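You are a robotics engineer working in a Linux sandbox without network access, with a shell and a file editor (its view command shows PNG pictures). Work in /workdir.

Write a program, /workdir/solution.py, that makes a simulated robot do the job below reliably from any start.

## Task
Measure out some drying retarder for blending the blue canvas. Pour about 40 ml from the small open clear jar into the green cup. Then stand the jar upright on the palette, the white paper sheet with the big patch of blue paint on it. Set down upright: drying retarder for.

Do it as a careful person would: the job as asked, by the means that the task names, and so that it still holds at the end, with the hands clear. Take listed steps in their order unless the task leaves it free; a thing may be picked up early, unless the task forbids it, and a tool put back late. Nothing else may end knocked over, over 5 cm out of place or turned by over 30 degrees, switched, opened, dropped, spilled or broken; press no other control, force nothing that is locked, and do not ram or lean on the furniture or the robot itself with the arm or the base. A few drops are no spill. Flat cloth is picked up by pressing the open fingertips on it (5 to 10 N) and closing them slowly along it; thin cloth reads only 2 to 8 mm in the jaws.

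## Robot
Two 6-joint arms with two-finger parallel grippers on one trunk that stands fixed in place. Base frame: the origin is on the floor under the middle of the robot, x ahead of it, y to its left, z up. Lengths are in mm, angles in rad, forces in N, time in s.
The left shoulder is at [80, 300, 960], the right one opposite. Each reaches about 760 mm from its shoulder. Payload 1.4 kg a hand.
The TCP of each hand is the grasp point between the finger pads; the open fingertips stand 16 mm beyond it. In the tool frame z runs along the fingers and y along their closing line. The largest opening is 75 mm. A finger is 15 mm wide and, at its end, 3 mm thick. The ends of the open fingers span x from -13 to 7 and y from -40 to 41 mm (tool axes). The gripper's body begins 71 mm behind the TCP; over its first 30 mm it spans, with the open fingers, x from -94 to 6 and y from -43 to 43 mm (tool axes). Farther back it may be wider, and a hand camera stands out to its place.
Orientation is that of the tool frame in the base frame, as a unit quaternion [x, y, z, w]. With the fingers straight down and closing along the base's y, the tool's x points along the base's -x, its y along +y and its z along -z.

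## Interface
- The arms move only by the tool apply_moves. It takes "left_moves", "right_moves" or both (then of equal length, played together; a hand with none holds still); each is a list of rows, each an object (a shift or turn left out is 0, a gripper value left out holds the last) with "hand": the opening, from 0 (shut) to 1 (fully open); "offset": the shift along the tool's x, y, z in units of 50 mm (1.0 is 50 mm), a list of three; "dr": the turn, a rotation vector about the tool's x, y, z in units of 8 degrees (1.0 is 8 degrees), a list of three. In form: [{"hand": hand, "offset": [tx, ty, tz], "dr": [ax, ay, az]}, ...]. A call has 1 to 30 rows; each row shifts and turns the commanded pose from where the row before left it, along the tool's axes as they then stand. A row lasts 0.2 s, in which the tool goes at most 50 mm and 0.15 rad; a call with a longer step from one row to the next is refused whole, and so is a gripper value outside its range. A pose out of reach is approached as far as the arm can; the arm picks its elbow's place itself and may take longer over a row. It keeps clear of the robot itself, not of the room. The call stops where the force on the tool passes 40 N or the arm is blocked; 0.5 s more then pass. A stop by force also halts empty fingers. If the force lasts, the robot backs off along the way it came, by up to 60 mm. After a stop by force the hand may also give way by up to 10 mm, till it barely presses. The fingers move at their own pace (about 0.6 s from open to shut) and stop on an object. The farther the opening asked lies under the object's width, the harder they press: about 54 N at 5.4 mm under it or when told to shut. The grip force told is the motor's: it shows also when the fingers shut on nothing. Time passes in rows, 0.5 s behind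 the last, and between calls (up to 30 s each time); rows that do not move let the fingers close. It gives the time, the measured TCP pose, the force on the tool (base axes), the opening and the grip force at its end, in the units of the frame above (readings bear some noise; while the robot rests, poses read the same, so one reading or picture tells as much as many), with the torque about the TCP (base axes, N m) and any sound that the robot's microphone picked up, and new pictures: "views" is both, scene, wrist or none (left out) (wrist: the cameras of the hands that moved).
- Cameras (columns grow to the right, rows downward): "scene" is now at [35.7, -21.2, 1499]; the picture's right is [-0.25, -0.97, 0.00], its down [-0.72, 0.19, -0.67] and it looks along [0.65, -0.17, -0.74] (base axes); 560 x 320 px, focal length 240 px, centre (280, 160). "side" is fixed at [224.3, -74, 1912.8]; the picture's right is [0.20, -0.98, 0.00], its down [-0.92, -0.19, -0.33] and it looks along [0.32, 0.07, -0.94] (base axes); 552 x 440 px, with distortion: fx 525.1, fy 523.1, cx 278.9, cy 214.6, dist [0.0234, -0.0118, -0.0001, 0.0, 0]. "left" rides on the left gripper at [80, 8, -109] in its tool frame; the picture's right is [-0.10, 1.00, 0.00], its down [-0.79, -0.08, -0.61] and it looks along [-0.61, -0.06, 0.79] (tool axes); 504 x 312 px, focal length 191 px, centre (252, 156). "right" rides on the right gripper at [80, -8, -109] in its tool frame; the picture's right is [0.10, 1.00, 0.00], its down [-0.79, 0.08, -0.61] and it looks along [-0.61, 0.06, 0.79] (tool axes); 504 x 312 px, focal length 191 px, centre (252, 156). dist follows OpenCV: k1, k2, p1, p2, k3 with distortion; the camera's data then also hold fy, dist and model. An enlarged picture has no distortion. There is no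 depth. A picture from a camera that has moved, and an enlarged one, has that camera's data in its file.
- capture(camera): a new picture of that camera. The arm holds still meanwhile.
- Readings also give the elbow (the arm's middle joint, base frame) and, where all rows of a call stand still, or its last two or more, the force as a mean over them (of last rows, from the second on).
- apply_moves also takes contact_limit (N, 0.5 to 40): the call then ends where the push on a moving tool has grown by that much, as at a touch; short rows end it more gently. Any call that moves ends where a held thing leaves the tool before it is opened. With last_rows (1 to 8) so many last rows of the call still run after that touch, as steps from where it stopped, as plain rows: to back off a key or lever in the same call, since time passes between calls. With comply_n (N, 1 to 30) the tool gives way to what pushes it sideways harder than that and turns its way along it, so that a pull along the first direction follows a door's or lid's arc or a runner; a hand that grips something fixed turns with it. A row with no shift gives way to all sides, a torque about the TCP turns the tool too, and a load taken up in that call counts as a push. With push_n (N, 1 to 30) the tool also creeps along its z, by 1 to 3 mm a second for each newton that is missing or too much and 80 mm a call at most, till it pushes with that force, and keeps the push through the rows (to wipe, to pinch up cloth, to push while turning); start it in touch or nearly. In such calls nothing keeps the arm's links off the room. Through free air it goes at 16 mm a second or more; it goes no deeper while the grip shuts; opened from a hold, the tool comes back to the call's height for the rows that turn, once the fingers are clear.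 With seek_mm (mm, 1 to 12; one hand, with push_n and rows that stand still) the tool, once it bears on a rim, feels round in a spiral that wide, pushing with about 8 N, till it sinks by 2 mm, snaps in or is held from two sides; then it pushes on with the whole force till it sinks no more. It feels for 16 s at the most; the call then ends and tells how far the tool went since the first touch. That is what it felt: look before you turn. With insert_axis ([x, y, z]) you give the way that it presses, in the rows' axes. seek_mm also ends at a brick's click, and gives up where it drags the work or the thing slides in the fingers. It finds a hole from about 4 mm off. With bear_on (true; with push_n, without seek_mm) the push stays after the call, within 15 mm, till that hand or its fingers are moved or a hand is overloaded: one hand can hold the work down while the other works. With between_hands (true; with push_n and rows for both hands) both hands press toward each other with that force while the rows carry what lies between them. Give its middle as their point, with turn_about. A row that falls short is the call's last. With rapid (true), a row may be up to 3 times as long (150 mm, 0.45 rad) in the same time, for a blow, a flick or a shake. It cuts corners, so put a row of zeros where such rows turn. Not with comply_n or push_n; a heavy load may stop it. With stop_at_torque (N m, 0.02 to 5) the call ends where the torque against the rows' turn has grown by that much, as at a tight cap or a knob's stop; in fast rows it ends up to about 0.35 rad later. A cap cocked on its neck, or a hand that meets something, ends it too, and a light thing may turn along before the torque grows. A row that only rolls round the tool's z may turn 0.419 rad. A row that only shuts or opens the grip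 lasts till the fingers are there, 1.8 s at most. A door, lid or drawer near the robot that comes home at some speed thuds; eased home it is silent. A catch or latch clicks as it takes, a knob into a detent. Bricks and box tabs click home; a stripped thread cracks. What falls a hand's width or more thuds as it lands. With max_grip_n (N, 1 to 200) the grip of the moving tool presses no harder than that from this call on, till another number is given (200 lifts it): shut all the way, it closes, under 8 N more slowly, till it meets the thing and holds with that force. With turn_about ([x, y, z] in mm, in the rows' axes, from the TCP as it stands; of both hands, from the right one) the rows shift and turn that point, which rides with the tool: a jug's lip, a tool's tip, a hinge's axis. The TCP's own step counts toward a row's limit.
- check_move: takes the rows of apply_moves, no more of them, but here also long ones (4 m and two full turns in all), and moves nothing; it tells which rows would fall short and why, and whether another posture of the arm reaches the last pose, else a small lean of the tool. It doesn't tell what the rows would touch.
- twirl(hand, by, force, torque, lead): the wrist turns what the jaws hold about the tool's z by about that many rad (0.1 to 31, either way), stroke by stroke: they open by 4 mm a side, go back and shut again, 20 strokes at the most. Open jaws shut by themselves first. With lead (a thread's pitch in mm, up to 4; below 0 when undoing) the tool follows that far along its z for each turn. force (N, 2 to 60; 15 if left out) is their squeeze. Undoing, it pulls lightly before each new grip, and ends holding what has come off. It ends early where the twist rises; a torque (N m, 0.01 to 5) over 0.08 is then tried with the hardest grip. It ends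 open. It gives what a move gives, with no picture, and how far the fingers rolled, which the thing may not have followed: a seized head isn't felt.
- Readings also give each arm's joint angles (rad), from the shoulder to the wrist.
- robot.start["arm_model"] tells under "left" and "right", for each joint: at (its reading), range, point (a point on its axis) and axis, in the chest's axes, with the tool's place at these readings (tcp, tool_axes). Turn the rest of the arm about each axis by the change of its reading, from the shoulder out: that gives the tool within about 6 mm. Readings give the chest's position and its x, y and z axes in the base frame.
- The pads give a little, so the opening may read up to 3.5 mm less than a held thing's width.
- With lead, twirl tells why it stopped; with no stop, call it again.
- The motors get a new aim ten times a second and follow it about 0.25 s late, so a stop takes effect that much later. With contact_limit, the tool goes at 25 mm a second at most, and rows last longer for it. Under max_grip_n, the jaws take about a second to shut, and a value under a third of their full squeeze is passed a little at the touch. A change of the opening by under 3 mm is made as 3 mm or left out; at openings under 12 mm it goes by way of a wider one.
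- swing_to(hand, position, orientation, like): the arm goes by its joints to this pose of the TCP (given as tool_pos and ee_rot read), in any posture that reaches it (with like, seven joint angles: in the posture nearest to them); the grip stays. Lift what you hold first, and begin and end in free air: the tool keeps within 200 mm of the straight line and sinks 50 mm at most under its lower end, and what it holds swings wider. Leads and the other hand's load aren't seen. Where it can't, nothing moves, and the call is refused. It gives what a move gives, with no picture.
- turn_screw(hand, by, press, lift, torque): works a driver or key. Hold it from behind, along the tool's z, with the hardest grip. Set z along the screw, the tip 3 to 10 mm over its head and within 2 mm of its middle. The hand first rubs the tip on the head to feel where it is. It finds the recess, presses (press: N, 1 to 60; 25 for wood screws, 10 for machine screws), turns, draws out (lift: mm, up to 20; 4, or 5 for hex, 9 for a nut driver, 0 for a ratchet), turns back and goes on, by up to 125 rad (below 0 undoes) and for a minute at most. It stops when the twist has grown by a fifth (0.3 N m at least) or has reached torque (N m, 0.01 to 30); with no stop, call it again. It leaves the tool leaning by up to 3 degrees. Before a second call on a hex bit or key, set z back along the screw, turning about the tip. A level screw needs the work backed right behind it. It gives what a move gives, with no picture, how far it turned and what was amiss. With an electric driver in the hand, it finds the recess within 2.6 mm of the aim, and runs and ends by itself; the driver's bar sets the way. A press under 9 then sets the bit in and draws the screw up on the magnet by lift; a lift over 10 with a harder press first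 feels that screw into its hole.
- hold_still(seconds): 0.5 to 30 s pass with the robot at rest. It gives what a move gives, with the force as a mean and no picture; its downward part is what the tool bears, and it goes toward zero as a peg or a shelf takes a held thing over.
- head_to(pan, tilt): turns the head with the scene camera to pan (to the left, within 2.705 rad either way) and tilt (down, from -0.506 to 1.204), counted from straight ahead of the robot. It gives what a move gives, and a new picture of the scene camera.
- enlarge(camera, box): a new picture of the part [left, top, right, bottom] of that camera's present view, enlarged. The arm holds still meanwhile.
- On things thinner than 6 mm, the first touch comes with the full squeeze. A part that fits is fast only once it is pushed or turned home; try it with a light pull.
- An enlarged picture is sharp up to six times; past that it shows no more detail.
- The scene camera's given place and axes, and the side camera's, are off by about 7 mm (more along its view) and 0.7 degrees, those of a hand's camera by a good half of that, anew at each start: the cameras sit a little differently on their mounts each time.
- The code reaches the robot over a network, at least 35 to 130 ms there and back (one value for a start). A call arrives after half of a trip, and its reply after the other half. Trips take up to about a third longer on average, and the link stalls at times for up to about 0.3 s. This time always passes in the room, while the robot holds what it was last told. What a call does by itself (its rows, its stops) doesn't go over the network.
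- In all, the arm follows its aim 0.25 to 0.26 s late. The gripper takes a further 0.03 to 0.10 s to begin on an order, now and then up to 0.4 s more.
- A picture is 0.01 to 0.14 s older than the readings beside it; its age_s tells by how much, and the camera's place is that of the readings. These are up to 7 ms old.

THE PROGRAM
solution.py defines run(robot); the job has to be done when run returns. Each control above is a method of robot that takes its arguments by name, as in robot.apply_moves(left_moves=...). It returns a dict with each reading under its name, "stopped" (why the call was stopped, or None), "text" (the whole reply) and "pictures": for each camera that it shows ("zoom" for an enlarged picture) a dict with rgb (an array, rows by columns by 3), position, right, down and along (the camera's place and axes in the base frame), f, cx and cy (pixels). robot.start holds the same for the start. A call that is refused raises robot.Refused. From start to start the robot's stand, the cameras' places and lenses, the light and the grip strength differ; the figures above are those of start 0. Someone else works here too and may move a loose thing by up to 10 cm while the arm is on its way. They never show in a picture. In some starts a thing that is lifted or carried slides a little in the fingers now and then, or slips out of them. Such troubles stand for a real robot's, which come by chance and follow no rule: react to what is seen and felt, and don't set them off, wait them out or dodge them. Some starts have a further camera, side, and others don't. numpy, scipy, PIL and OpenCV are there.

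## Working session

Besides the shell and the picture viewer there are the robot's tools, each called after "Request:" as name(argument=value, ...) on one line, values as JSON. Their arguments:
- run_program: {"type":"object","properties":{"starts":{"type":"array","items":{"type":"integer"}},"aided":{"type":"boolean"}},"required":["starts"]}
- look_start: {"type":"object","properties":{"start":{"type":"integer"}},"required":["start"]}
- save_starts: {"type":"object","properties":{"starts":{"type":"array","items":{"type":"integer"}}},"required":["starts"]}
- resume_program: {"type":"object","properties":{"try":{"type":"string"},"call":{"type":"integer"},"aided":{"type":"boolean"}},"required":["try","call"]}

Start 0 reads:
time: 0.0
left_tool_pos: [397.3, 300.8, 884.4]
left_ee_rot: [0.0, 1.0, -0.004, 0.001]
left_contact_force: [0.0, 1.3, -0.4]
left_ft_torque: [-0.01, -0.02, 0.0]
left_opening: 74.9
left_gripper_force: 0.1
left_joint angles: [-0.005, 0.466, 0.0, 1.63, 1.044, 1.564, -0.005]
left_elbow: [198.9, 301.0, 1196.0]
right_tool_pos: [398.5, -297.2, 884.0]
right_ee_rot: [-0.003, 1.0, 0.003, 0.003]
right_contact_force: [0.1, 0.6, -0.6]
right_ft_torque: [0.06, 0.0, 0.01]
right_opening: 74.9
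right_gripper_force: 0.0
right_joint angles: [0.005, 0.468, 0.0, 1.628, 1.04, 1.564, -0.003]
right_elbow: [199.1, -299.0, 1195.8]
chest position: [-0.1, -0.1, 960.0]
chest axes: [[1.0, 0.0, 0.0], [0.0, 1.0, 0.0], [0.0, 0.0, 1.0]]
head pan, tilt: [-0.255, 0.834]
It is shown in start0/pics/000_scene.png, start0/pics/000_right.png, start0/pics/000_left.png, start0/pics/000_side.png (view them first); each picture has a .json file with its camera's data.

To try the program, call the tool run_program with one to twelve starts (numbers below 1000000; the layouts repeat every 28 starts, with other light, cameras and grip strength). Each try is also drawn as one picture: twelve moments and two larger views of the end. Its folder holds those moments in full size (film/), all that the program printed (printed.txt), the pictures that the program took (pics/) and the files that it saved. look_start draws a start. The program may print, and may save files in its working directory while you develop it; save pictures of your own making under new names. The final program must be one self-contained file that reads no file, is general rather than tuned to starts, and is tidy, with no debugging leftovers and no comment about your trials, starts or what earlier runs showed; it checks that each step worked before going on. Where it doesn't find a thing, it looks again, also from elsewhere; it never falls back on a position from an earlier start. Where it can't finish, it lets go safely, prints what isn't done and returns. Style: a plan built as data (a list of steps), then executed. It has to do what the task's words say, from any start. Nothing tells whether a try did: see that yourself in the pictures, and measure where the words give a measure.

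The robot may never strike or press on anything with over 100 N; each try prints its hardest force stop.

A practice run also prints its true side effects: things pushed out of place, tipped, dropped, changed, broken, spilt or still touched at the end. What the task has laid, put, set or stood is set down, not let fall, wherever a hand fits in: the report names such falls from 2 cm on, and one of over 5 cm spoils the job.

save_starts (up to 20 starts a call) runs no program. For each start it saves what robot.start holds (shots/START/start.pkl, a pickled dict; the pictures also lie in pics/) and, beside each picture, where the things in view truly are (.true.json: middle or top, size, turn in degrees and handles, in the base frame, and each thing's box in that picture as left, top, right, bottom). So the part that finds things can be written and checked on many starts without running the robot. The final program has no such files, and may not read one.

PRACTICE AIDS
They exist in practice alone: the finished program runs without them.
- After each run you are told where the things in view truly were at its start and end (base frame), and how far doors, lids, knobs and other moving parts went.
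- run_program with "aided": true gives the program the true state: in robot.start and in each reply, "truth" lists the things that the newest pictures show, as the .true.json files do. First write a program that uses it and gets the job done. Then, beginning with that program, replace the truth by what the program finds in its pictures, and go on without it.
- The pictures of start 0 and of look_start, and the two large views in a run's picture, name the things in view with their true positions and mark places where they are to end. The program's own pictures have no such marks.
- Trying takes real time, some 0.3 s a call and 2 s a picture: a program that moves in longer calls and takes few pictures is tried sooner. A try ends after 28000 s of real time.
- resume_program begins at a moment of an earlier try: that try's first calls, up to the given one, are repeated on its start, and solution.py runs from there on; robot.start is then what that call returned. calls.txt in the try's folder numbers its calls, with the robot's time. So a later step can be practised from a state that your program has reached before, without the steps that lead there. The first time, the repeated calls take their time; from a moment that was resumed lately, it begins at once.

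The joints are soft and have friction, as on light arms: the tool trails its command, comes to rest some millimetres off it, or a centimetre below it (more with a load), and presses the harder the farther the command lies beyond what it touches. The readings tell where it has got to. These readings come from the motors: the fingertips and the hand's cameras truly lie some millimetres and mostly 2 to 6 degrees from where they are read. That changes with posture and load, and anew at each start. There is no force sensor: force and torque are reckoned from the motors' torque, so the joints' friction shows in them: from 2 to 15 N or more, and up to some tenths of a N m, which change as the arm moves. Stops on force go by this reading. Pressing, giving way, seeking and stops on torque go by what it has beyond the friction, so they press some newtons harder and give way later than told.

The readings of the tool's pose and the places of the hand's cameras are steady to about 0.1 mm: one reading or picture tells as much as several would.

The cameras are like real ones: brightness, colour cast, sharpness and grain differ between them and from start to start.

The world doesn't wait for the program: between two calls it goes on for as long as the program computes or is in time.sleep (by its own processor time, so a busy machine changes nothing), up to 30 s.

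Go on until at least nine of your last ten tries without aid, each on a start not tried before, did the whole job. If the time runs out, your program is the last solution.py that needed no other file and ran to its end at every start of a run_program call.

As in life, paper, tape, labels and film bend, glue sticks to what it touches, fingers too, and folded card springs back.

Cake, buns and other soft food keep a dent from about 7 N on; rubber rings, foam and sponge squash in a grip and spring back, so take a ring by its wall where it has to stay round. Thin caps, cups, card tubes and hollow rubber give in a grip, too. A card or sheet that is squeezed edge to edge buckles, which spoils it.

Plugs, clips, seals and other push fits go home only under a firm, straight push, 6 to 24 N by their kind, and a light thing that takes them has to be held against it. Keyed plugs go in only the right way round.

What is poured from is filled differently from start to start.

```bash
cd /workdir; ls -laR . | head -50; for f in start0/pics/*.json; do echo $f; cat $f; echo; done; nproc; python3 --version
```

```text
.:
total 16
drwxr-xr-x  4 agent agent 4096 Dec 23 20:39 .
drwxr-xr-x 22 root  root  4096 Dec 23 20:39 ..
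drwxr-xr-x  2 agent agent 4096 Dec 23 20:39 pics
drwxr-xr-x  3 agent agent 4096 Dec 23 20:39 start0

./pics:
total 8
drwxr-xr-x 2 agent agent 4096 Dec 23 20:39 .
drwxr-xr-x 4 agent agent 4096 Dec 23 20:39 ..

./start0:
total 12
drwxr-xr-x 3 agent agent 4096 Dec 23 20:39 .
drwxr-xr-x 4 agent agent 4096 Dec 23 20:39 ..
drwxr-xr-x 2 agent agent 4096 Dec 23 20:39 pics

./start0/pics:
total 1036
drwxr-xr-x 2 agent agent   4096 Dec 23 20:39 .
drwxr-xr-x 3 agent agent   4096 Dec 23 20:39 ..
-rw-r--r-- 1 agent agent    195 Jan  1  1970 000_left.json
-rw-r--r-- 1 agent agent 214907 Jan  1  1970 000_left.png
-rw-r--r-- 1 agent agent    196 Jan  1  1970 000_right.json
-rw-r--r-- 1 agent agent 188012 Jan  1  1970 000_right.png
-rw-r--r-- 1 agent agent    196 Jan  1  1970 000_scene.json
-rw-r--r-- 1 agent agent 247678 Jan  1  1970 000_scene.png
-rw-r--r-- 1 agent agent    269 Jan  1  1970 000_side.json
-rw-r--r-- 1 agent agent 377154 Jan  1  1970 000_side.png
start0/pics/000_left.json
{"position": [317.2, 309.2, 994.3], "right": [0.0965, 0.9954, -0.0067], "down": [0.7853, -0.072, 0.615], "along": [0.6116, -0.0646, -0.7886], "f": 191.2, "cx": 252.0, "cy": 156.0, "age_s": 0.107}
start0/pics/000_right.json
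{"position": [318.5, -305.9, 993.6], "right": [-0.1051, 0.9944, 0.0068], "down": [0.7827, 0.0784, 0.6174], "along": [0.6135, 0.0703, -0.7865], "f": 191.2, "cx": 252.0, "cy": 156.0, "age_s": 0.124}
start0/pics/000_scene.json
{"position": [35.7, -21.2, 1499.0], "right": [-0.2513, -0.9679, 0.0], "down": [-0.7176, 0.1863, -0.6711], "along": [0.6496, -0.1686, -0.7413], "f": 240.4, "cx": 280.0, "cy": 160.0, "age_s": 0.129}
start0/pics/000_side.json
{"position": [224.3, -74.0, 1912.8], "right": [0.1992, -0.98, 0.0], "down": [-0.9245, -0.188, -0.3316], "along": [0.3249, 0.0661, -0.9434], "f": 525.1, "cx": 278.9, "cy": 214.6, "fy": 523.1, "dist": [0.0234, -0.0118, -0.0001, 0.0, 0], "model": "radial", "age_s": 0.098}
2
Python 3.13.15
```

View /workdir/start0/pics/000_scene.png

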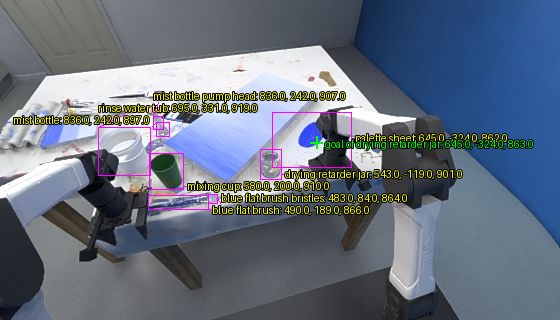

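View /workdir/start0/pics/000_right.png

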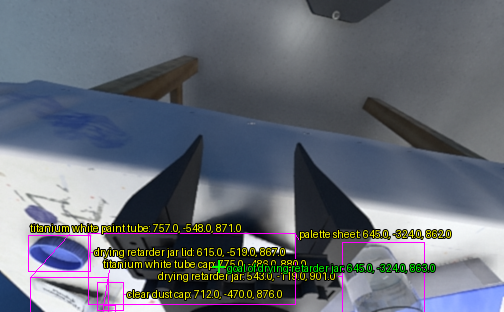

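View /workdir/start0/pics/000_left.png

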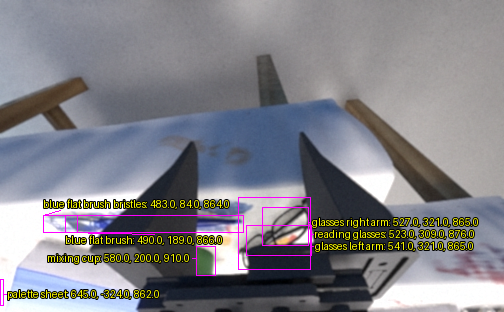

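View /workdir/start0/pics/000_side.png

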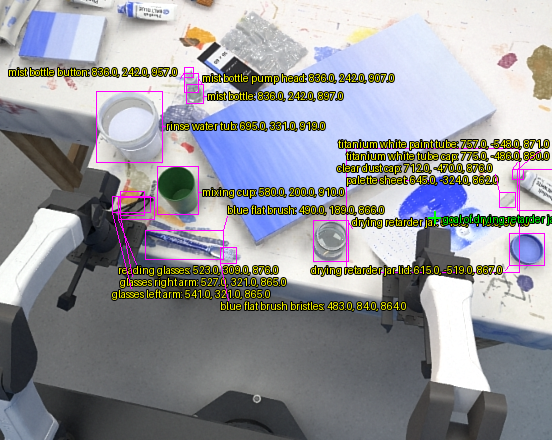

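Request:
save_starts(starts=[0,1,2,3,4,5,6,7,8,9,10,11,12,13,14,15,16,17,18,19])

```text
shots/0: start.pkl, pics/000_scene.true.json, pics/000_right.true.json, pics/000_left.true.json, pics/000_side.true.json
shots/1: start.pkl, pics/000_scene.true.json, pics/000_right.true.json, pics/000_left.true.json, pics/000_side.true.json
shots/2: start.pkl, pics/000_scene.true.json, pics/000_right.true.json, pics/000_left.true.json, pics/000_side.true.json
shots/3: start.pkl, pics/000_scene.true.json, pics/000_right.true.json, pics/000_left.true.json, pics/000_side.true.json
shots/4: start.pkl, pics/000_scene.true.json, pics/000_right.true.json, pics/000_left.true.json, pics/000_side.true.json
shots/5: start.pkl, pics/000_scene.true.json, pics/000_right.true.json, pics/000_left.true.json, pics/000_side.true.json
shots/6: start.pkl, pics/000_scene.true.json, pics/000_right.true.json, pics/000_left.true.json, pics/000_side.true.json
shots/7: start.pkl, pics/000_scene.true.json, pics/000_right.true.json, pics/000_left.true.json, pics/000_side.true.json
shots/8: start.pkl, pics/000_scene.true.json, pics/000_right.true.json, pics/000_left.true.json, pics/000_side.true.json
shots/9: start.pkl, pics/000_scene.true.json, pics/000_right.true.json, pics/000_left.true.json, pics/000_side.true.json
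shots/10: start.pkl, pics/000_scene.true.json, pics/000_right.true.json, pics/000_left.true.json, pics/000_side.true.json
shots/11: start.pkl, pics/000_scene.true.json, pics/000_right.true.json, pics/000_left.true.json, pics/000_side.true.json
shots/12: start.pkl, pics/000_scene.true.json, pics/000_right.true.json, pics/000_left.true.json, pics/000_side.true.json
shots/13: start.pkl, pics/000_scene.true.json, pics/000_right.true.json, pics/000_left.true.json, pics/000_side.true.json
shots/14: start.pkl, pics/000_scene.true.json, pics/000_right.true.json, pics/000_left.true.json, pics/000_side.true.json
shots/15: start.pkl, pics/000_scene.true.json, pics/000_right.true.json, pics/000_left.true.json, pics/000_side.true.json
shots/16: start.pkl, pics/000_scene.true.json, pics/000_right.true.json, pics/000_left.true.json, pics/000_side.true.json
shots/17: start.pkl, pics/000_scene.true.json, pics/000_right.true.json, pics/000_left.true.json, pics/000_side.true.json
shots/18: start.pkl, pics/000_scene.true.json, pics/000_right.true.json, pics/000_left.true.json, pics/000_side.true.json
shots/19: start.pkl, pics/000_scene.true.json, pics/000_right.true.json, pics/000_left.true.json, pics/000_side.true.json
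```

Request:
save_starts(starts=[20,21,22,23,24,25,26,27,28,29,30,31,32,33,34,35,36,37,38,39])

```text
shots/20: start.pkl, pics/000_scene.true.json, pics/000_right.true.json, pics/000_left.true.json, pics/000_side.true.json
shots/21: start.pkl, pics/000_scene.true.json, pics/000_right.true.json, pics/000_left.true.json, pics/000_side.true.json
shots/22: start.pkl, pics/000_scene.true.json, pics/000_right.true.json, pics/000_left.true.json, pics/000_side.true.json
shots/23: start.pkl, pics/000_scene.true.json, pics/000_right.true.json, pics/000_left.true.json, pics/000_side.true.json
shots/24: start.pkl, pics/000_scene.true.json, pics/000_right.true.json, pics/000_left.true.json, pics/000_side.true.json
shots/25: start.pkl, pics/000_scene.true.json, pics/000_right.true.json, pics/000_left.true.json, pics/000_side.true.json
shots/26: start.pkl, pics/000_scene.true.json, pics/000_right.true.json, pics/000_left.true.json, pics/000_side.true.json
shots/27: start.pkl, pics/000_scene.true.json, pics/000_right.true.json, pics/000_left.true.json, pics/000_side.true.json
shots/28: start.pkl, pics/000_scene.true.json, pics/000_right.true.json, pics/000_left.true.json, pics/000_side.true.json
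shots/29: start.pkl, pics/000_scene.true.json, pics/000_right.true.json, pics/000_left.true.json, pics/000_side.true.json
shots/30: start.pkl, pics/000_scene.true.json, pics/000_right.true.json, pics/000_left.true.json, pics/000_side.true.json
shots/31: start.pkl, pics/000_scene.true.json, pics/000_right.true.json, pics/000_left.true.json, pics/000_side.true.json
shots/32: start.pkl, pics/000_scene.true.json, pics/000_right.true.json, pics/000_left.true.json, pics/000_side.true.json
shots/33: start.pkl, pics/000_scene.true.json, pics/000_right.true.json, pics/000_left.true.json, pics/000_side.true.json
shots/34: start.pkl, pics/000_scene.true.json, pics/000_right.true.json, pics/000_left.true.json, pics/000_side.true.json
shots/35: start.pkl, pics/000_scene.true.json, pics/000_right.true.json, pics/000_left.true.json, pics/000_side.true.json
shots/36: start.pkl, pics/000_scene.true.json, pics/000_right.true.json, pics/000_left.true.json, pics/000_side.true.json
shots/37: start.pkl, pics/000_scene.true.json, pics/000_right.true.json, pics/000_left.true.json, pics/000_side.true.json
shots/38: start.pkl, pics/000_scene.true.json, pics/000_right.true.json, pics/000_left.true.json, pics/000_side.true.json
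shots/39: start.pkl, pics/000_scene.true.json, pics/000_right.true.json, pics/000_left.true.json, pics/000_side.true.json
```

```bash
cd /workdir; ls -R shots/0; cat shots/0/pics/000_scene.true.json; echo; cat shots/0/pics/000_side.true.json; python3 -c "
import pickle
d=pickle.load(open('shots/0/start.pkl','rb'))
for k,v in d.items():
    if k=='pictures':
        for c,p in v.items(): print(c,{a:(b if a!='rgb' else b.shape) for a,b in p.items()})
    else: print(k,repr(v))
"
```

```text
shots/0:
pics
start.pkl

shots/0/pics:
000_left.json
000_left.png
000_left.true.json
000_right.json
000_right.png
000_right.true.json
000_scene.json
000_scene.png
000_scene.true.json
000_side.json
000_side.png
000_side.true.json
{"time_s": 0.0, "things": [{"name": "drying retarder jar", "centre": [543.0, -119.0, 901.0], "size": [67.0, 67.0, 82.0], "yaw": 82.0, "tilt": 0, "foot_top_z": [860.0, 942.0], "box": [260, 149, 281, 179]}, {"name": "mixing cup", "centre": [580.0, 200.0, 910.0], "size": [74.0, 72.0, 100.0], "yaw": 90.0, "tilt": 0, "foot_top_z": [860.0, 960.0], "box": [149, 153, 183, 189]}, {"name": "palette sheet", "centre": [645.0, -324.0, 862.0], "corners": [[476.0, -287.0, 896.0], [668.0, -504.0, 860.0], [823.0, -362.0, 860.0], [622.0, -143.0, 860.0]], "top_z": 896.0, "own_corners": [[823.0, -362.0, 860.0], [622.0, -143.0, 860.0], [476.0, -287.0, 896.0], [668.0, -504.0, 860.0]], "lies_open": 1.0, "box": [272, 112, 351, 167]}, {"name": "reading glasses", "centre": [523.0, 309.0, 876.0], "size": [130.0, 12.0, 32.0], "yaw": 139.0, "tilt": 0, "foot_top_z": [860.0, 892.0]}, {"name": "glasses right arm", "centre": [527.0, 321.0, 865.0], "moves": "turns", "axis": [0.0, 0.0, 1.0], "pivot": [481.0, 356.0, 863.0], "now": 0.0, "shut_open": [0.0, 87.0]}, {"name": "glasses left arm", "centre":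 [541.0, 321.0, 865.0], "moves": "turns", "axis": [0.0, 0.0, -1.0], "pivot": [575.0, 275.0, 863.0], "now": -0.0, "shut_open": [0.0, 77.0]}, {"name": "blue flat brush", "centre": [490.0, 189.0, 866.0], "size": [188.0, 26.0, 12.0], "yaw": -94.0, "tilt": 1, "foot_top_z": [858.0, 874.0], "box": [148, 195, 208, 209]}, {"name": "blue flat brush bristles", "centre": [483.0, 84.0, 864.0], "moves": "turns", "axis": [1.0, -0.07, 0.0], "pivot": [483.0, 94.0, 864.0], "now": 0.3, "shut_open": [0.0, 55.0], "box": [208, 194, 217, 203]}, {"name": "rinse water tub", "centre": [695.0, 331.0, 919.0], "size": [123.0, 123.0, 119.0], "yaw": 147.0, "tilt": 0, "foot_top_z": [860.0, 979.0], "box": [98, 127, 150, 175]}, {"name": "drying retarder jar lid", "centre": [615.0, -519.0, 867.0], "size": [64.0, 64.0, 14.0], "yaw": 90.0, "tilt": 180, "foot_top_z": [860.0, 874.0]}, {"name": "clear dust cap", "centre": [712.0, -470.0, 876.0], "size": [23.0, 22.0, 32.0], "yaw": 90.0, "tilt": 0, "foot_top_z": [860.0, 892.0]}, {"name": "titanium white tube cap", "centre": [775.0, -486.0, 880.0], "size": [18.0, 18.0, 14.0], "yaw": 78.0, "tilt": 82, "foot_top_z": [870.0, 891.0]}, {"name": "titanium white paint tube", "centre": [757.0, -548.0, 871.0], "size": [35.0, 51.0, 133.0], "yaw": 78.0, "tilt": 82, "foot_top_z": [843.0, 898.0]}, {"name": "mist bottle", "centre": [836.0, 242.0, 897.0], "size": [40.0, 40.0, 74.0], "yaw": -20.0, "tilt": 0, "foot_top_z": [860.0, 934.0], "box": [156, 122, 169, 136]}, {"name": "mist bottle pump head", "centre": [836.0, 242.0, 907.0], "size": [27.0, 27.0, 83.0], "yaw": -20.0, "tilt": 0, "foot_top_z": [866.0, 949.0], "box": [153, 116, 163, 129]}, {"name": "mist bottle button", "centre": [836.0, 242.0, 957.0], "moves": "slides", "axis": [0.0, 0.0, -1.0], "now": -0.0, "shut_open": [0.0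, 6.0]}]}
{"time_s": 0.0, "things": [{"name": "drying retarder jar", "centre": [543.0, -119.0, 901.0], "size": [67.0, 67.0, 82.0], "yaw": 82.0, "tilt": 0, "foot_top_z": [860.0, 942.0], "box": [313, 220, 348, 261]}, {"name": "mixing cup", "centre": [580.0, 200.0, 910.0], "size": [74.0, 72.0, 100.0], "yaw": 90.0, "tilt": 0, "foot_top_z": [860.0, 960.0], "box": [157, 166, 198, 214]}, {"name": "palette sheet", "centre": [645.0, -324.0, 862.0], "corners": [[476.0, -287.0, 896.0], [668.0, -504.0, 860.0], [823.0, -362.0, 860.0], [622.0, -143.0, 860.0]], "top_z": 896.0, "own_corners": [[823.0, -362.0, 860.0], [622.0, -143.0, 860.0], [476.0, -287.0, 896.0], [668.0, -504.0, 860.0]], "lies_open": 1.0, "box": [346, 148, 519, 272]}, {"name": "reading glasses", "centre": [523.0, 309.0, 876.0], "size": [130.0, 12.0, 32.0], "yaw": 139.0, "tilt": 0, "foot_top_z": [860.0, 892.0], "box": [118, 197, 154, 219]}, {"name": "glasses right arm", "centre": [527.0, 321.0, 865.0], "moves": "turns", "axis": [0.0, 0.0, 1.0], "pivot": [481.0, 356.0, 863.0], "now": 0.0, "shut_open": [0.0, 87.0], "box": [120, 191, 144, 215]}, {"name": "glasses left arm", "centre": [541.0, 321.0, 865.0], "moves": "turns", "axis": [0.0, 0.0, -1.0], "pivot": [575.0, 275.0, 863.0], "now": -0.0, "shut_open": [0.0, 77.0], "box": [112, 196, 150, 212]}, {"name": "blue flat brush", "centre": [490.0, 189.0, 866.0], "size": [188.0, 26.0, 12.0], "yaw": -94.0, "tilt": 1, "foot_top_z": [858.0, 874.0], "box": [145, 230, 223, 259]}, {"name": "blue flat brush bristles", "centre": [483.0, 84.0, 864.0], "moves": "turns", "axis": [1.0, -0.07, 0.0], "pivot": [483.0, 94.0, 864.0], "now": 0.3, "shut_open": [0.0, 55.0], "box": [220, 247, 236, 263]}, {"name": "rinse water tub", "centre": [695.0, 331.0, 919.0], "size": [123.0, 123.0, 119.0], "yaw":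 147.0, "tilt": 0, "foot_top_z": [860.0, 979.0], "box": [96, 91, 162, 162]}, {"name": "drying retarder jar lid", "centre": [615.0, -519.0, 867.0], "size": [64.0, 64.0, 14.0], "yaw": 90.0, "tilt": 180, "foot_top_z": [860.0, 874.0], "box": [509, 233, 544, 265]}, {"name": "clear dust cap", "centre": [712.0, -470.0, 876.0], "size": [23.0, 22.0, 32.0], "yaw": 90.0, "tilt": 0, "foot_top_z": [860.0, 892.0], "box": [499, 192, 515, 207]}, {"name": "titanium white tube cap", "centre": [775.0, -486.0, 880.0], "size": [18.0, 18.0, 14.0], "yaw": 78.0, "tilt": 82, "foot_top_z": [870.0, 891.0], "box": [512, 169, 523, 179]}, {"name": "titanium white paint tube", "centre": [757.0, -548.0, 871.0], "size": [35.0, 51.0, 133.0], "yaw": 78.0, "tilt": 82, "foot_top_z": [843.0, 898.0], "box": [517, 169, 563, 210]}, {"name": "mist bottle", "centre": [836.0, 242.0, 897.0], "size": [40.0, 40.0, 74.0], "yaw": -20.0, "tilt": 0, "foot_top_z": [860.0, 934.0], "box": [186, 84, 203, 103]}, {"name": "mist bottle pump head", "centre": [836.0, 242.0, 907.0], "size": [27.0, 27.0, 83.0], "yaw": -20.0, "tilt": 0, "foot_top_z": [866.0, 949.0], "box": [184, 73, 198, 92]}, {"name": "mist bottle button", "centre": [836.0, 242.0, 957.0], "moves": "slides", "axis": [0.0, 0.0, -1.0], "now": -0.0, "shut_open": [0.0, 6.0], "box": [184, 67, 193, 77]}]}stopped None
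text 'time: 0.0\nleft_tool_pos: [397.3, 300.8, 884.4]\nleft_ee_rot: [0.0, 1.0, -0.004, 0.001]\nleft_contact_force: [0.0, 1.3, -0.4]\nleft_ft_torque: [-0.01, -0.02, 0.0]\nleft_opening: 74.9\nleft_gripper_force: 0.1\nleft_joint angles: [-0.005, 0.466, 0.0, 1.63, 1.044, 1.564, -0.005]\nleft_elbow: [198.9, 301.0, 1196.0]\nright_tool_pos: [398.5, -297.2, 884.0]\nright_ee_rot: [-0.003, 1.0, 0.003, 0.003]\nright_contact_force: [0.1, 0.6, -0.6]\nright_ft_torque: [0.06, 0.0, 0.01]\nright_opening: 74.9\nright_gripper_force: 0.0\nright_joint angles: [0.005, 0.468, 0.0, 1.628, 1.04, 1.564, -0.003]\nright_elbow: [199.1, -299.0, 1195.8]\nchest position: [-0.1, -0.1, 960.0]\nchest axes: [[1.0, 0.0, 0.0], [0.0, 1.0, 0.0], [0.0, 0.0, 1.0]]\nhead pan, tilt: [-0.255, 0.834]'
time 0.0
left_tool_pos [397.3, 300.8, 884.4]
left_ee_rot [0.0, 1.0, -0.004, 0.001]
left_contact_force [0.0, 1.3, -0.4]
left_ft_torque [-0.01, -0.02, 0.0]
left_opening 74.9
left_gripper_force 0.1
left_joint angles [-0.005, 0.466, 0.0, 1.63, 1.044, 1.564, -0.005]
left_elbow [198.9, 301.0, 1196.0]
right_tool_pos [398.5, -297.2, 884.0]
right_ee_rot [-0.003, 1.0, 0.003, 0.003]
right_contact_force [0.1, 0.6, -0.6]
right_ft_torque [0.06, 0.0, 0.01]
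right_opening 74.9
right_gripper_force 0.0
right_joint angles [0.005, 0.468, 0.0, 1.628, 1.04, 1.564, -0.003]
right_elbow [199.1, -299.0, 1195.8]
chest position [-0.1, -0.1, 960.0]
chest axes [[1.0, 0.0, 0.0], [0.0, 1.0, 0.0], [0.0, 0.0, 1.0]]
head pan, tilt [-0.255, 0.834]
scene {'position': array([  35.7,  -21.2, 1499. ]), 'right': array([-0.2513, -0.9679,  0.    ]), 'down': array([-0.7176,  0.1863, -0.6711]), 'along': array([ 0.6496, -0.1686, -0.7413]), 'f': 240.4, 'cx': 280.0, 'cy': 160.0, 'age_s': 0.129, 'rgb': (320, 560, 3)}
right {'position': array([ 318.5, -305.9,  993.6]), 'right': array([-0.1051,  0.9944,  0.0068]), 'down': array([0.7827, 0.0784, 0.6174]), 'along': array([ 0.6135,  0.0703, -0.7865]), 'f': 191.2, 'cx': 252.0, 'cy': 156.0, 'age_s': 0.124, 'rgb': (312, 504, 3)}
left {'position': array([317.2, 309.2, 994.3]), 'right': array([ 0.0965,  0.9954, -0.0067]), 'down': array([ 0.7853, -0.072 ,  0.615 ]), 'along': array([ 0.6116, -0.0646, -0.7886]), 'f': 191.2, 'cx': 252.0, 'cy': 156.0, 'age_s': 0.107, 'rgb': (312, 504, 3)}
side {'position': array([ 224.3,  -74. , 1912.8]), 'right': array([ 0.1992, -0.98  ,  0.    ]), 'down': array([-0.9245, -0.188 , -0.3316]), 'along': array([ 0.3249,  0.0661, -0.9434]), 'f': 525.1, 'cx': 278.9, 'cy': 214.6, 'fy': 523.1, 'dist': array([ 0.0234, -0.0118, -0.0001,  0.    ,  0.    ]), 'model': 'radial', 'age_s': 0.098, 'rgb': (440, 552, 3)}
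arm_model {'left': {'at': [-0.00559, 0.466, 0.0, 1.62944, 1.04388, 1.56399, -0.00506], 'range': [[-2.58309, 3.01942], [-1.53589, 2.05949], [0.0, 0.0], [0.03491, 3.05433], [-1.53589, 1.53589], [0.03491, 3.10669], [-2.05949, 2.05949]], 'point': [[60.0, 300.0, -40.9], [80.0, 300.1, 0.0], [80.0, 300.1, 0.0], [198.6, 300.7, 235.8], [440.7, 302.1, 165.0], [480.4, 302.3, 91.1], [441.0, 301.9, 55.7]], 'axis': [[0.0, 0.0, -1.0], [-0.0055, 1.0, 0.0], [0.0, 0.0, 0.0], [-0.0055, 1.0, 0.0], [-0.0055, 1.0, 0.0], [1.0, 0.0055, 0.0022], [-0.0022, 0.0069, 1.0]], 'slides': [False, False, False, False, False, False, False], 'tcp': [397.3, 300.9, -75.4], 'tool_axes': [[-1.0, -0.0005, -0.0022], [-0.0005, 1.0, -0.0069], [0.0022, -0.0069, -1.0]]}, 'right': {'at': [0.00436, 0.46775, 0.0, 1.62769, 1.04022, 1.56329, -0.00262], 'range': [[-2.58309, 3.01942], [-1.53589, 2.05949], [0.0, 0.0], [0.03491, 3.05433], [-1.53589, 1.53589], [0.03491, 3.10669], [-2.05949, 2.05949]], 'point': [[60.0, -300.0, -40.9], [80.0, -299.9, 0.0], [80.0, -299.9, 0.0], [199.0, -299.4, 235.6], [441.1, -298.3, 164.8], [481.1, -298.1, 91.1], [441.8, -298.0, 55.5]], 'axis': [[0.0, 0.0, 1.0], [-0.0044, 1.0, 0.0], [0.0, 0.0, 0.0], [-0.0044, 1.0, 0.0], [-0.0044, 1.0, 0.0], [-1.0, -0.0044, -0.0058], [0.0058, 0.0076, -1.0]], 'slides': [False, False, False, False, False, False, False], 'tcp': [398.5, -297.4, -75.7], 'tool_axes': [[-1.0, -0.0071, -0.0058], [-0.0071, 0.9999, 0.0075], [0.0058, 0.0076, -1.0]]}}
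```

```bash
cd /workdir; cat > summ.py <<'E'
import pickle, json, sys, numpy as np, os
def things(s):
    out={}
    for c in ['scene','side','left','right']:
        p=f'shots/{s}/pics/000_{c}.true.json'
        if os.path.exists(p):
            for t in json.load(open(p))['things']:
                out.setdefault(t['name'],t)
    return out
if __name__=='__main__':
  for s in range(40):
    d=pickle.load(open(f'shots/{s}/start.pkl','rb'))
    T=things(s)
    j=T['drying retarder jar'];c=T['mixing cup'];p=T['palette sheet']
    print(s,list(d['pictures']),'head',d['head pan, tilt'],'L',d['left_tool_pos'],'R',d['right_tool_pos'],'chest',d['chest position'])
    print('    jar',j['centre'],j['size'],j['foot_top_z'],'cup',c['centre'],c['size'],c['foot_top_z'],'pal',p['centre'],p['top_z'])
E
python3 summ.py
```

```text
0 ['scene', 'right', 'left', 'side'] head [-0.255, 0.834] L [397.3, 300.8, 884.4] R [398.5, -297.2, 884.0] chest [-0.1, -0.1, 960.0]
    jar [543.0, -119.0, 901.0] [67.0, 67.0, 82.0] [860.0, 942.0] cup [580.0, 200.0, 910.0] [74.0, 72.0, 100.0] [860.0, 960.0] pal [645.0, -324.0, 862.0] 896.0
1 ['scene', 'right', 'left', 'side'] head [-0.066, 0.817] L [304.9, 302.3, 886.8] R [398.1, -299.9, 885.0] chest [-0.0, -0.1, 959.9]
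    jar [493.0, -19.0, 901.0] [67.0, 67.0, 82.0] [860.0, 942.0] cup [530.0, 300.0, 910.0] [74.0, 72.0, 100.0] [860.0, 960.0] pal [595.0, -224.0, 862.0] 896.0
2 ['scene', 'right', 'left', 'side'] head [-0.093, 0.689] L [306.0, 300.2, 885.9] R [398.4, -299.2, 885.6] chest [0.2, -0.0, 960.0]
    jar [493.0, -69.0, 901.0] [67.0, 67.0, 82.0] [860.0, 942.0] cup [530.0, 250.0, 910.0] [74.0, 72.0, 100.0] [860.0, 960.0] pal [595.0, -274.0, 862.0] 896.0
3 ['scene', 'right', 'left', 'side'] head [-0.009, 0.654] L [399.3, 301.1, 886.0] R [393.4, -301.1, 884.6] chest [-0.1, -0.1, 960.1]
    jar [543.0, -119.0, 901.0] [67.0, 67.0, 82.0] [860.0, 942.0] cup [580.0, 200.0, 910.0] [74.0, 72.0, 100.0] [860.0, 960.0] pal [645.0, -324.0, 862.0] 896.0
4 ['scene', 'right', 'left', 'side'] head [-0.112, 0.932] L [305.9, 298.2, 885.0] R [396.9, -302.1, 884.8] chest [-0.2, 0.1, 960.0]
    jar [493.0, -19.0, 901.0] [67.0, 67.0, 82.0] [860.0, 942.0] cup [530.0, 300.0, 910.0] [74.0, 72.0, 100.0] [860.0, 960.0] pal [595.0, -224.0, 862.0] 896.0
5 ['scene', 'right', 'left', 'side'] head [-0.325, 0.817] L [306.3, 300.6, 886.3] R [399.9, -299.0, 886.0] chest [0.1, -0.0, 960.0]
    jar [493.0, -69.0, 901.0] [67.0, 67.0, 82.0] [860.0, 942.0] cup [530.0, 250.0, 910.0] [74.0, 72.0, 100.0] [860.0, 960.0] pal [595.0, -274.0, 862.0] 896.0
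6 ['scene', 'right', 'left', 'side'] head [-0.199, 0.955] L [398.7, 299.3, 886.3] R [398.2, -300.0, 884.9] chest [-0.1, -0.1, 959.9]
    jar [543.0, -119.0, 901.0] [67.0, 67.0, 82.0] [860.0, 942.0] cup [580.0, 200.0, 910.0] [74.0, 72.0, 100.0] [860.0, 960.0] pal [645.0, -324.0, 862.0] 896.0
7 ['scene', 'right', 'left', 'side'] head [-0.002, 0.724] L [306.2, 300.6, 885.3] R [396.7, -299.7, 884.9] chest [-0.0, 0.1, 960.0]
    jar [493.0, -19.0, 901.0] [67.0, 67.0, 82.0] [860.0, 942.0] cup [530.0, 300.0, 910.0] [74.0, 72.0, 100.0] [860.0, 960.0] pal [595.0, -224.0, 862.0] 896.0
8 ['scene', 'right', 'left', 'side'] head [0.103, 0.993] L [304.1, 298.1, 885.3] R [396.7, -297.2, 885.4] chest [0.1, 0.0, 959.9]
    jar [443.0, -19.0, 901.0] [67.0, 67.0, 82.0] [860.0, 942.0] cup [480.0, 300.0, 910.0] [74.0, 72.0, 100.0] [860.0, 960.0] pal [545.0, -224.0, 862.0] 896.0
9 ['scene', 'right', 'left', 'side'] head [0.051, 0.799] L [306.2, 297.9, 886.1] R [397.4, -299.7, 885.6] chest [0.1, 0.2, 960.0]
    jar [493.0, -19.0, 901.0] [67.0, 67.0, 82.0] [860.0, 942.0] cup [530.0, 300.0, 910.0] [74.0, 72.0, 100.0] [860.0, 960.0] pal [595.0, -224.0, 862.0] 896.0
10 ['scene', 'right', 'left', 'side'] head [-0.051, 0.749] L [305.5, 301.1, 886.1] R [393.8, -302.9, 885.7] chest [0.0, 0.0, 959.9]
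    jar [493.0, -69.0, 901.0] [67.0, 67.0, 82.0] [860.0, 942.0] cup [530.0, 250.0, 910.0] [74.0, 72.0, 100.0] [860.0, 960.0] pal [595.0, -274.0, 862.0] 896.0
11 ['scene', 'right', 'left', 'side'] head [-0.227, 0.881] L [304.1, 300.3, 890.0] R [398.6, -300.1, 885.2] chest [0.1, 0.1, 960.1]
    jar [493.0, -19.0, 901.0] [67.0, 67.0, 82.0] [860.0, 942.0] cup [530.0, 300.0, 910.0] [74.0, 72.0, 100.0] [860.0, 960.0] pal [595.0, -224.0, 862.0] 896.0
12 ['scene', 'right', 'left', 'side'] head [-0.072, 0.733] L [307.0, 299.8, 885.7] R [397.8, -303.0, 885.0] chest [0.0, 0.1, 960.0]
    jar [493.0, -69.0, 901.0] [67.0, 67.0, 82.0] [860.0, 942.0] cup [530.0, 250.0, 910.0] [74.0, 72.0, 100.0] [860.0, 960.0] pal [595.0, -274.0, 862.0] 896.0
13 ['scene', 'right', 'left', 'side'] head [-0.173, 0.946] L [306.0, 298.9, 884.0] R [398.7, -302.8, 884.4] chest [0.1, 0.1, 960.0]
    jar [493.0, -19.0, 901.0] [67.0, 67.0, 82.0] [860.0, 942.0] cup [530.0, 300.0, 910.0] [74.0, 72.0, 100.0] [860.0, 960.0] pal [595.0, -224.0, 862.0] 896.0
14 ['scene', 'right', 'left', 'side'] head [-0.208, 0.813] L [306.1, 298.2, 886.1] R [397.9, -301.3, 885.7] chest [-0.1, 0.1, 959.9]
    jar [493.0, -69.0, 901.0] [67.0, 67.0, 82.0] [860.0, 942.0] cup [530.0, 250.0, 910.0] [74.0, 72.0, 100.0] [860.0, 960.0] pal [595.0, -274.0, 862.0] 896.0
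15 ['scene', 'right', 'left', 'side'] head [-0.162, 0.953] L [309.1, 300.1, 886.2] R [397.8, -302.9, 884.9] chest [0.0, -0.0, 959.9]
    jar [493.0, -19.0, 901.0] [67.0, 67.0, 82.0] [860.0, 942.0] cup [530.0, 300.0, 910.0] [74.0, 72.0, 100.0] [860.0, 960.0] pal [595.0, -224.0, 862.0] 896.0
16 ['scene', 'right', 'left', 'side'] head [0.047, 0.862] L [306.4, 302.3, 885.7] R [396.8, -302.5, 885.3] chest [-0.1, -0.2, 959.9]
    jar [493.0, -69.0, 901.0] [67.0, 67.0, 82.0] [860.0, 942.0] cup [530.0, 250.0, 910.0] [74.0, 72.0, 100.0] [860.0, 960.0] pal [595.0, -274.0, 862.0] 896.0
17 ['scene', 'right', 'left', 'side'] head [0.159, 0.911] L [302.3, 299.7, 885.4] R [397.9, -303.0, 885.2] chest [-0.0, 0.1, 959.8]
    jar [493.0, -19.0, 901.0] [67.0, 67.0, 82.0] [860.0, 942.0] cup [530.0, 300.0, 910.0] [74.0, 72.0, 100.0] [860.0, 960.0] pal [595.0, -224.0, 862.0] 896.0
18 ['scene', 'right', 'left', 'side'] head [0.061, 0.972] L [305.4, 302.7, 886.0] R [398.5, -300.8, 885.6] chest [0.0, 0.0, 959.9]
    jar [493.0, -69.0, 901.0] [67.0, 67.0, 82.0] [860.0, 942.0] cup [530.0, 250.0, 910.0] [74.0, 72.0, 100.0] [860.0, 960.0] pal [595.0, -274.0, 862.0] 896.0
19 ['scene', 'right', 'left', 'side'] head [-0.077, 0.932] L [306.2, 302.3, 886.1] R [397.4, -297.0, 885.0] chest [-0.0, -0.1, 960.1]
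    jar [493.0, -19.0, 901.0] [67.0, 67.0, 82.0] [860.0, 942.0] cup [530.0, 300.0, 910.0] [74.0, 72.0, 100.0] [860.0, 960.0] pal [595.0, -224.0, 862.0] 896.0
20 ['scene', 'right', 'left', 'side'] head [-0.283, 0.888] L [306.9, 300.4, 885.9] R [397.8, -302.6, 885.0] chest [0.0, 0.2, 960.1]
    jar [493.0, -69.0, 901.0] [67.0, 67.0, 82.0] [860.0, 942.0] cup [530.0, 250.0, 910.0] [74.0, 72.0, 100.0] [860.0, 960.0] pal [595.0, -274.0, 862.0] 896.0
21 ['scene', 'right', 'left', 'side'] head [-0.23, 0.723] L [307.6, 300.9, 884.4] R [398.5, -302.6, 884.3] chest [-0.0, 0.1, 960.0]
    jar [493.0, -19.0, 901.0] [67.0, 67.0, 82.0] [860.0, 942.0] cup [530.0, 300.0, 910.0] [74.0, 72.0, 100.0] [860.0, 960.0] pal [595.0, -224.0, 862.0] 896.0
22 ['scene', 'right', 'left', 'side'] head [-0.227, 1.049] L [304.1, 300.3, 886.9] R [399.7, -303.3, 885.2] chest [0.1, -0.1, 960.1]
    jar [493.0, -69.0, 901.0] [67.0, 67.0, 82.0] [860.0, 942.0] cup [530.0, 250.0, 910.0] [74.0, 72.0, 100.0] [860.0, 960.0] pal [595.0, -274.0, 862.0] 896.0
23 ['scene', 'right', 'left', 'side'] head [-0.155, 0.848] L [306.6, 301.2, 885.9] R [397.2, -298.2, 885.2] chest [0.0, -0.1, 959.9]
    jar [493.0, -19.0, 901.0] [67.0, 67.0, 82.0] [860.0, 942.0] cup [530.0, 300.0, 910.0] [74.0, 72.0, 100.0] [860.0, 960.0] pal [595.0, -224.0, 862.0] 896.0
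24 ['scene', 'right', 'left', 'side'] head [-0.298, 0.836] L [306.1, 302.0, 885.5] R [397.5, -300.3, 885.2] chest [0.1, 0.1, 960.0]
    jar [493.0, -69.0, 901.0] [67.0, 67.0, 82.0] [860.0, 942.0] cup [530.0, 250.0, 910.0] [74.0, 72.0, 100.0] [860.0, 960.0] pal [595.0, -274.0, 862.0] 896.0
25 ['scene', 'right', 'left', 'side'] head [-0.246, 0.873] L [304.0, 302.4, 885.7] R [397.5, -302.8, 884.7] chest [-0.2, 0.1, 960.1]
    jar [493.0, -19.0, 901.0] [67.0, 67.0, 82.0] [860.0, 942.0] cup [530.0, 300.0, 910.0] [74.0, 72.0, 100.0] [860.0, 960.0] pal [595.0, -224.0, 862.0] 896.0
26 ['scene', 'right', 'left', 'side'] head [0.024, 0.75] L [306.4, 301.4, 886.3] R [398.4, -298.5, 885.7] chest [0.0, -0.1, 960.3]
    jar [493.0, -69.0, 901.0] [67.0, 67.0, 82.0] [860.0, 942.0] cup [530.0, 250.0, 910.0] [74.0, 72.0, 100.0] [860.0, 960.0] pal [595.0, -274.0, 862.0] 896.0
27 ['scene', 'right', 'left', 'side'] head [-0.237, 0.908] L [305.6, 300.2, 886.2] R [399.0, -300.3, 885.6] chest [-0.2, 0.0, 960.2]
    jar [493.0, -69.0, 901.0] [67.0, 67.0, 82.0] [860.0, 942.0] cup [530.0, 250.0, 910.0] [74.0, 72.0, 100.0] [860.0, 960.0] pal [595.0, -274.0, 862.0] 896.0
28 ['scene', 'right', 'left', 'side'] head [0.187, 0.969] L [397.6, 301.5, 884.7] R [398.3, -297.3, 884.4] chest [-0.1, -0.0, 959.9]
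    jar [543.0, -119.0, 901.0] [67.0, 67.0, 82.0] [860.0, 942.0] cup [580.0, 200.0, 910.0] [74.0, 72.0, 100.0] [860.0, 960.0] pal [645.0, -324.0, 862.0] 896.0
29 ['scene', 'right', 'left', 'side'] head [-0.002, 0.906] L [303.6, 299.8, 886.7] R [397.8, -299.9, 885.0] chest [-0.2, -0.0, 960.0]
    jar [493.0, -19.0, 901.0] [67.0, 67.0, 82.0] [860.0, 942.0] cup [530.0, 300.0, 910.0] [74.0, 72.0, 100.0] [860.0, 960.0] pal [595.0, -224.0, 862.0] 896.0
30 ['scene', 'right', 'left', 'side'] head [-0.024, 0.723] L [306.7, 301.2, 886.2] R [398.4, -301.4, 885.3] chest [0.1, 0.0, 959.9]
    jar [493.0, -69.0, 901.0] [67.0, 67.0, 82.0] [860.0, 942.0] cup [530.0, 250.0, 910.0] [74.0, 72.0, 100.0] [860.0, 960.0] pal [595.0, -274.0, 862.0] 896.0
31 ['scene', 'right', 'left', 'side'] head [-0.291, 0.738] L [399.6, 301.3, 886.4] R [393.8, -297.8, 885.0] chest [-0.1, -0.2, 959.9]
    jar [543.0, -119.0, 901.0] [67.0, 67.0, 82.0] [860.0, 942.0] cup [580.0, 200.0, 910.0] [74.0, 72.0, 100.0] [860.0, 960.0] pal [645.0, -324.0, 862.0] 896.0
32 ['scene', 'right', 'left', 'side'] head [-0.009, 0.93] L [306.2, 300.3, 885.3] R [397.1, -302.8, 884.7] chest [-0.0, 0.1, 960.1]
    jar [493.0, -19.0, 901.0] [67.0, 67.0, 82.0] [860.0, 942.0] cup [530.0, 300.0, 910.0] [74.0, 72.0, 100.0] [860.0, 960.0] pal [595.0, -224.0, 862.0] 896.0
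33 ['scene', 'right', 'left', 'side'] head [-0.255, 0.99] L [306.7, 300.7, 886.5] R [400.2, -297.5, 886.2] chest [0.0, -0.1, 960.0]
    jar [493.0, -69.0, 901.0] [67.0, 67.0, 82.0] [860.0, 942.0] cup [530.0, 250.0, 910.0] [74.0, 72.0, 100.0] [860.0, 960.0] pal [596.0, -274.0, 862.0] 896.0
34 ['scene', 'right', 'left', 'side'] head [0.133, 0.663] L [398.3, 297.9, 885.7] R [397.9, -303.5, 884.4] chest [0.2, -0.1, 960.0]
    jar [543.0, -119.0, 901.0] [67.0, 67.0, 82.0] [860.0, 942.0] cup [580.0, 200.0, 910.0] [74.0, 72.0, 100.0] [860.0, 960.0] pal [645.0, -324.0, 862.0] 896.0
35 ['scene', 'right', 'left', 'side'] head [0.204, 0.789] L [306.7, 300.0, 885.1] R [396.7, -302.8, 884.8] chest [0.1, 0.2, 960.1]
    jar [493.0, -19.0, 901.0] [67.0, 67.0, 82.0] [860.0, 942.0] cup [530.0, 300.0, 910.0] [74.0, 72.0, 100.0] [860.0, 960.0] pal [595.0, -224.0, 862.0] 896.0
36 ['scene', 'right', 'left', 'side'] head [0.091, 1.026] L [305.3, 299.1, 885.8] R [396.8, -297.3, 885.3] chest [-0.0, 0.1, 960.1]
    jar [443.0, -19.0, 901.0] [67.0, 67.0, 82.0] [860.0, 942.0] cup [480.0, 300.0, 910.0] [74.0, 72.0, 100.0] [860.0, 960.0] pal [545.0, -224.0, 862.0] 896.0
37 ['scene', 'right', 'left', 'side'] head [-0.278, 1.049] L [306.5, 302.1, 886.1] R [397.2, -299.5, 885.3] chest [0.0, 0.2, 960.1]
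    jar [493.0, -19.0, 901.0] [67.0, 67.0, 82.0] [860.0, 942.0] cup [530.0, 300.0, 910.0] [74.0, 72.0, 100.0] [860.0, 960.0] pal [595.0, -224.0, 862.0] 896.0
38 ['scene', 'right', 'left', 'side'] head [-0.234, 1.049] L [305.4, 300.3, 885.8] R [394.2, -301.1, 885.7] chest [-0.1, 0.0, 959.8]
    jar [493.0, -69.0, 901.0] [67.0, 67.0, 82.0] [860.0, 942.0] cup [530.0, 250.0, 910.0] [74.0, 72.0, 100.0] [860.0, 960.0] pal [595.0, -274.0, 862.0] 896.0
39 ['scene', 'right', 'left', 'side'] head [0.183, 1.051] L [302.7, 297.5, 889.4] R [398.3, -300.1, 885.2] chest [-0.2, -0.2, 960.1]
    jar [493.0, -19.0, 901.0] [67.0, 67.0, 82.0] [860.0, 942.0] cup [530.0, 300.0, 910.0] [74.0, 72.0, 100.0] [860.0, 960.0] pal [595.0, -224.0, 862.0] 896.0
```

```bash
cd /workdir; mkdir -p view; cat > mont.py <<'E'
import cv2, numpy as np, sys
def mont(files,cols,out,scale=1.0,labels=None):
    ims=[cv2.imread(f) for f in files]
    h=max(i.shape[0] for i in ims); w=max(i.shape[1] for i in ims)
    rows=(len(ims)+cols-1)//cols
    M=np.zeros((rows*h,cols*w,3),np.uint8)
    for k,i in enumerate(ims):
        i=i.copy()
        if labels: cv2.putText(i,str(labels[k]),(5,20),0,0.7,(0,0,255),2)
        M[k//cols*h:k//cols*h+i.shape[0],k%cols*w:k%cols*w+i.shape[1]]=i
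    if scale!=1: M=cv2.resize(M,None,fx=scale,fy=scale,interpolation=cv2.INTER_AREA if scale<1 else cv2.INTER_CUBIC)
    cv2.imwrite(out,M)
if __name__=='__main__':
    mont(sys.argv[3:],int(sys.argv[2]),sys.argv[1],labels=[f.split('/')[-1][:-4] for f in sys.argv[3:]])
E
python3 -c "
from mont import *
mont([f'shots/{s}/pics/000_scene.png' for s in range(12)],3,'view/a.png',labels=range(12))
mont([f'shots/{s}/pics/000_scene.png' for s in range(12,24)],3,'view/b.png',labels=range(12,24))
"
```

```text
(no output)
```

View /workdir/view/a.png

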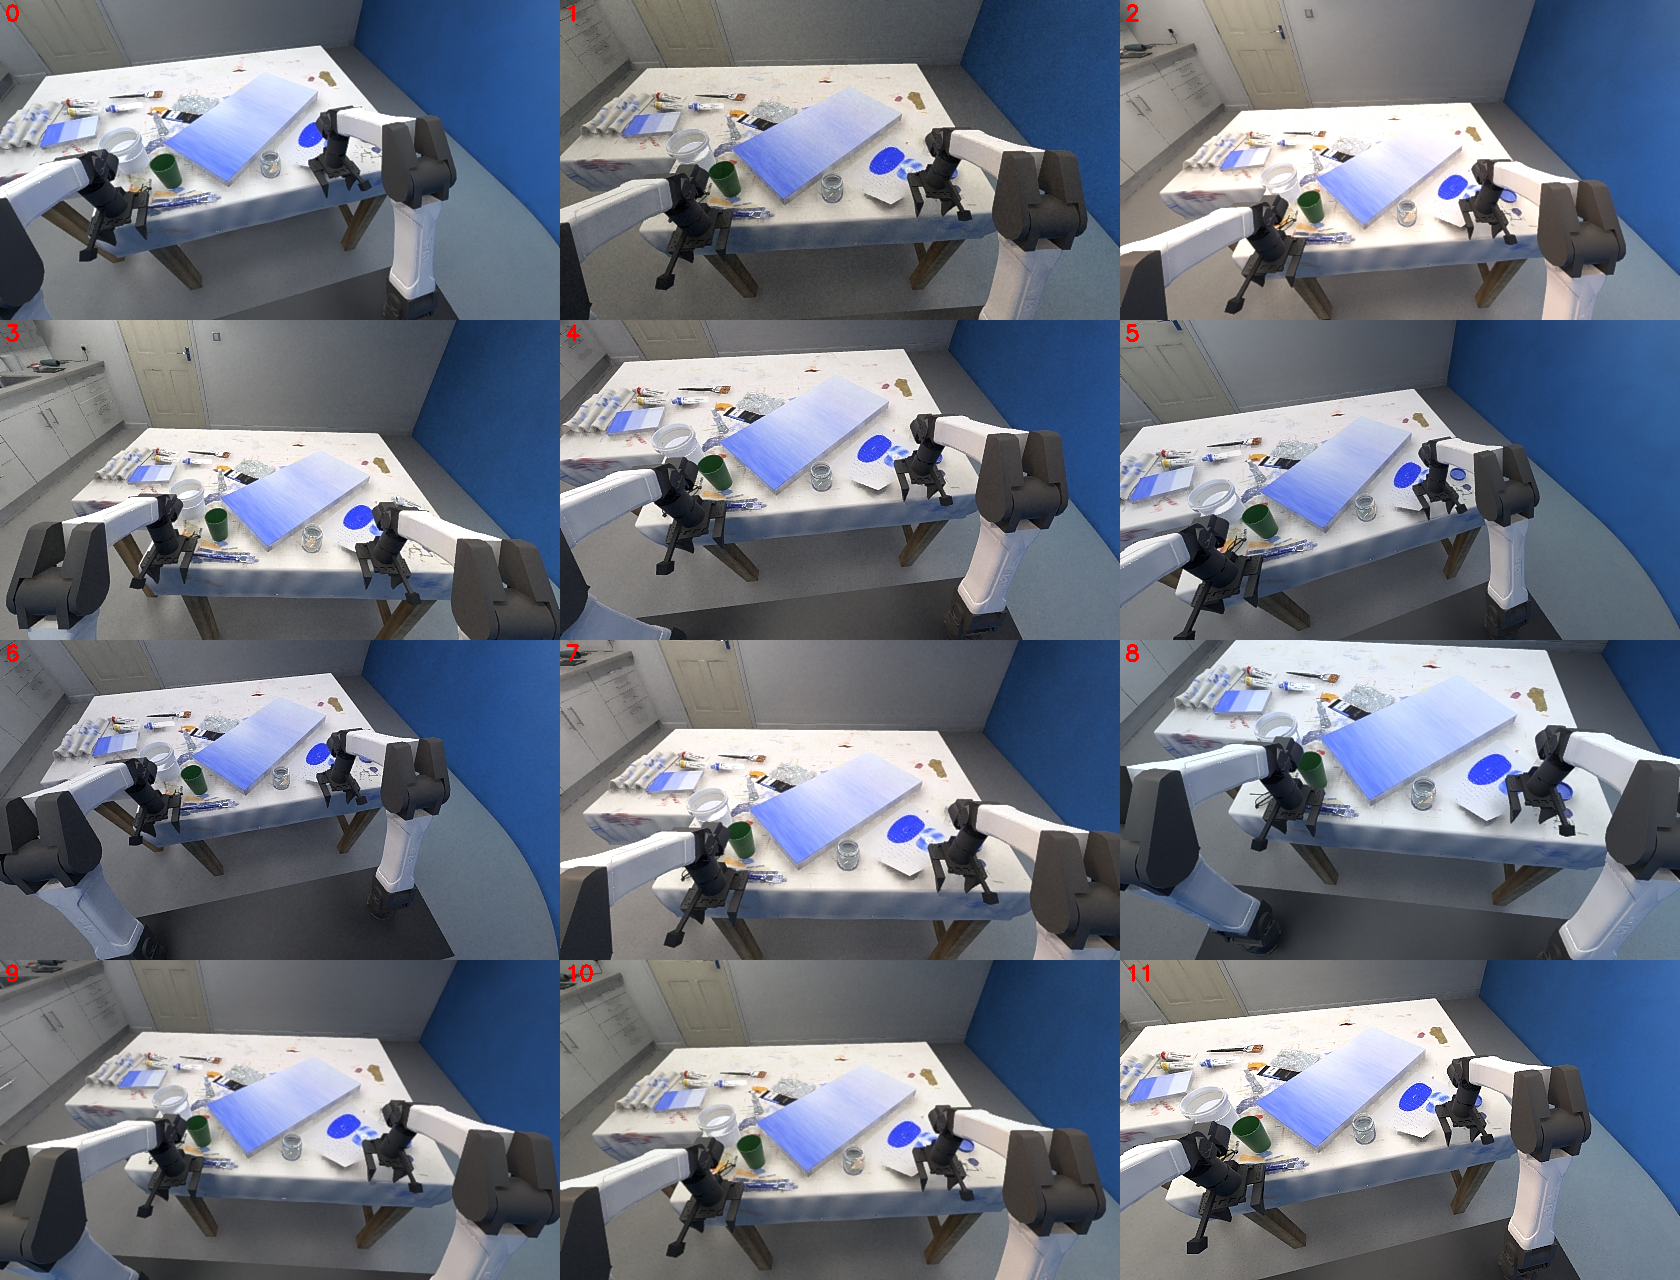

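```bash
cd /workdir; python3 -c "
import cv2
i=cv2.imread('shots/1/pics/000_side.png'); cv2.imwrite('view/c.png',cv2.resize(i,None,fx=2.4,fy=2.4,interpolation=cv2.INTER_CUBIC))
"
```

```text
(no output)
```

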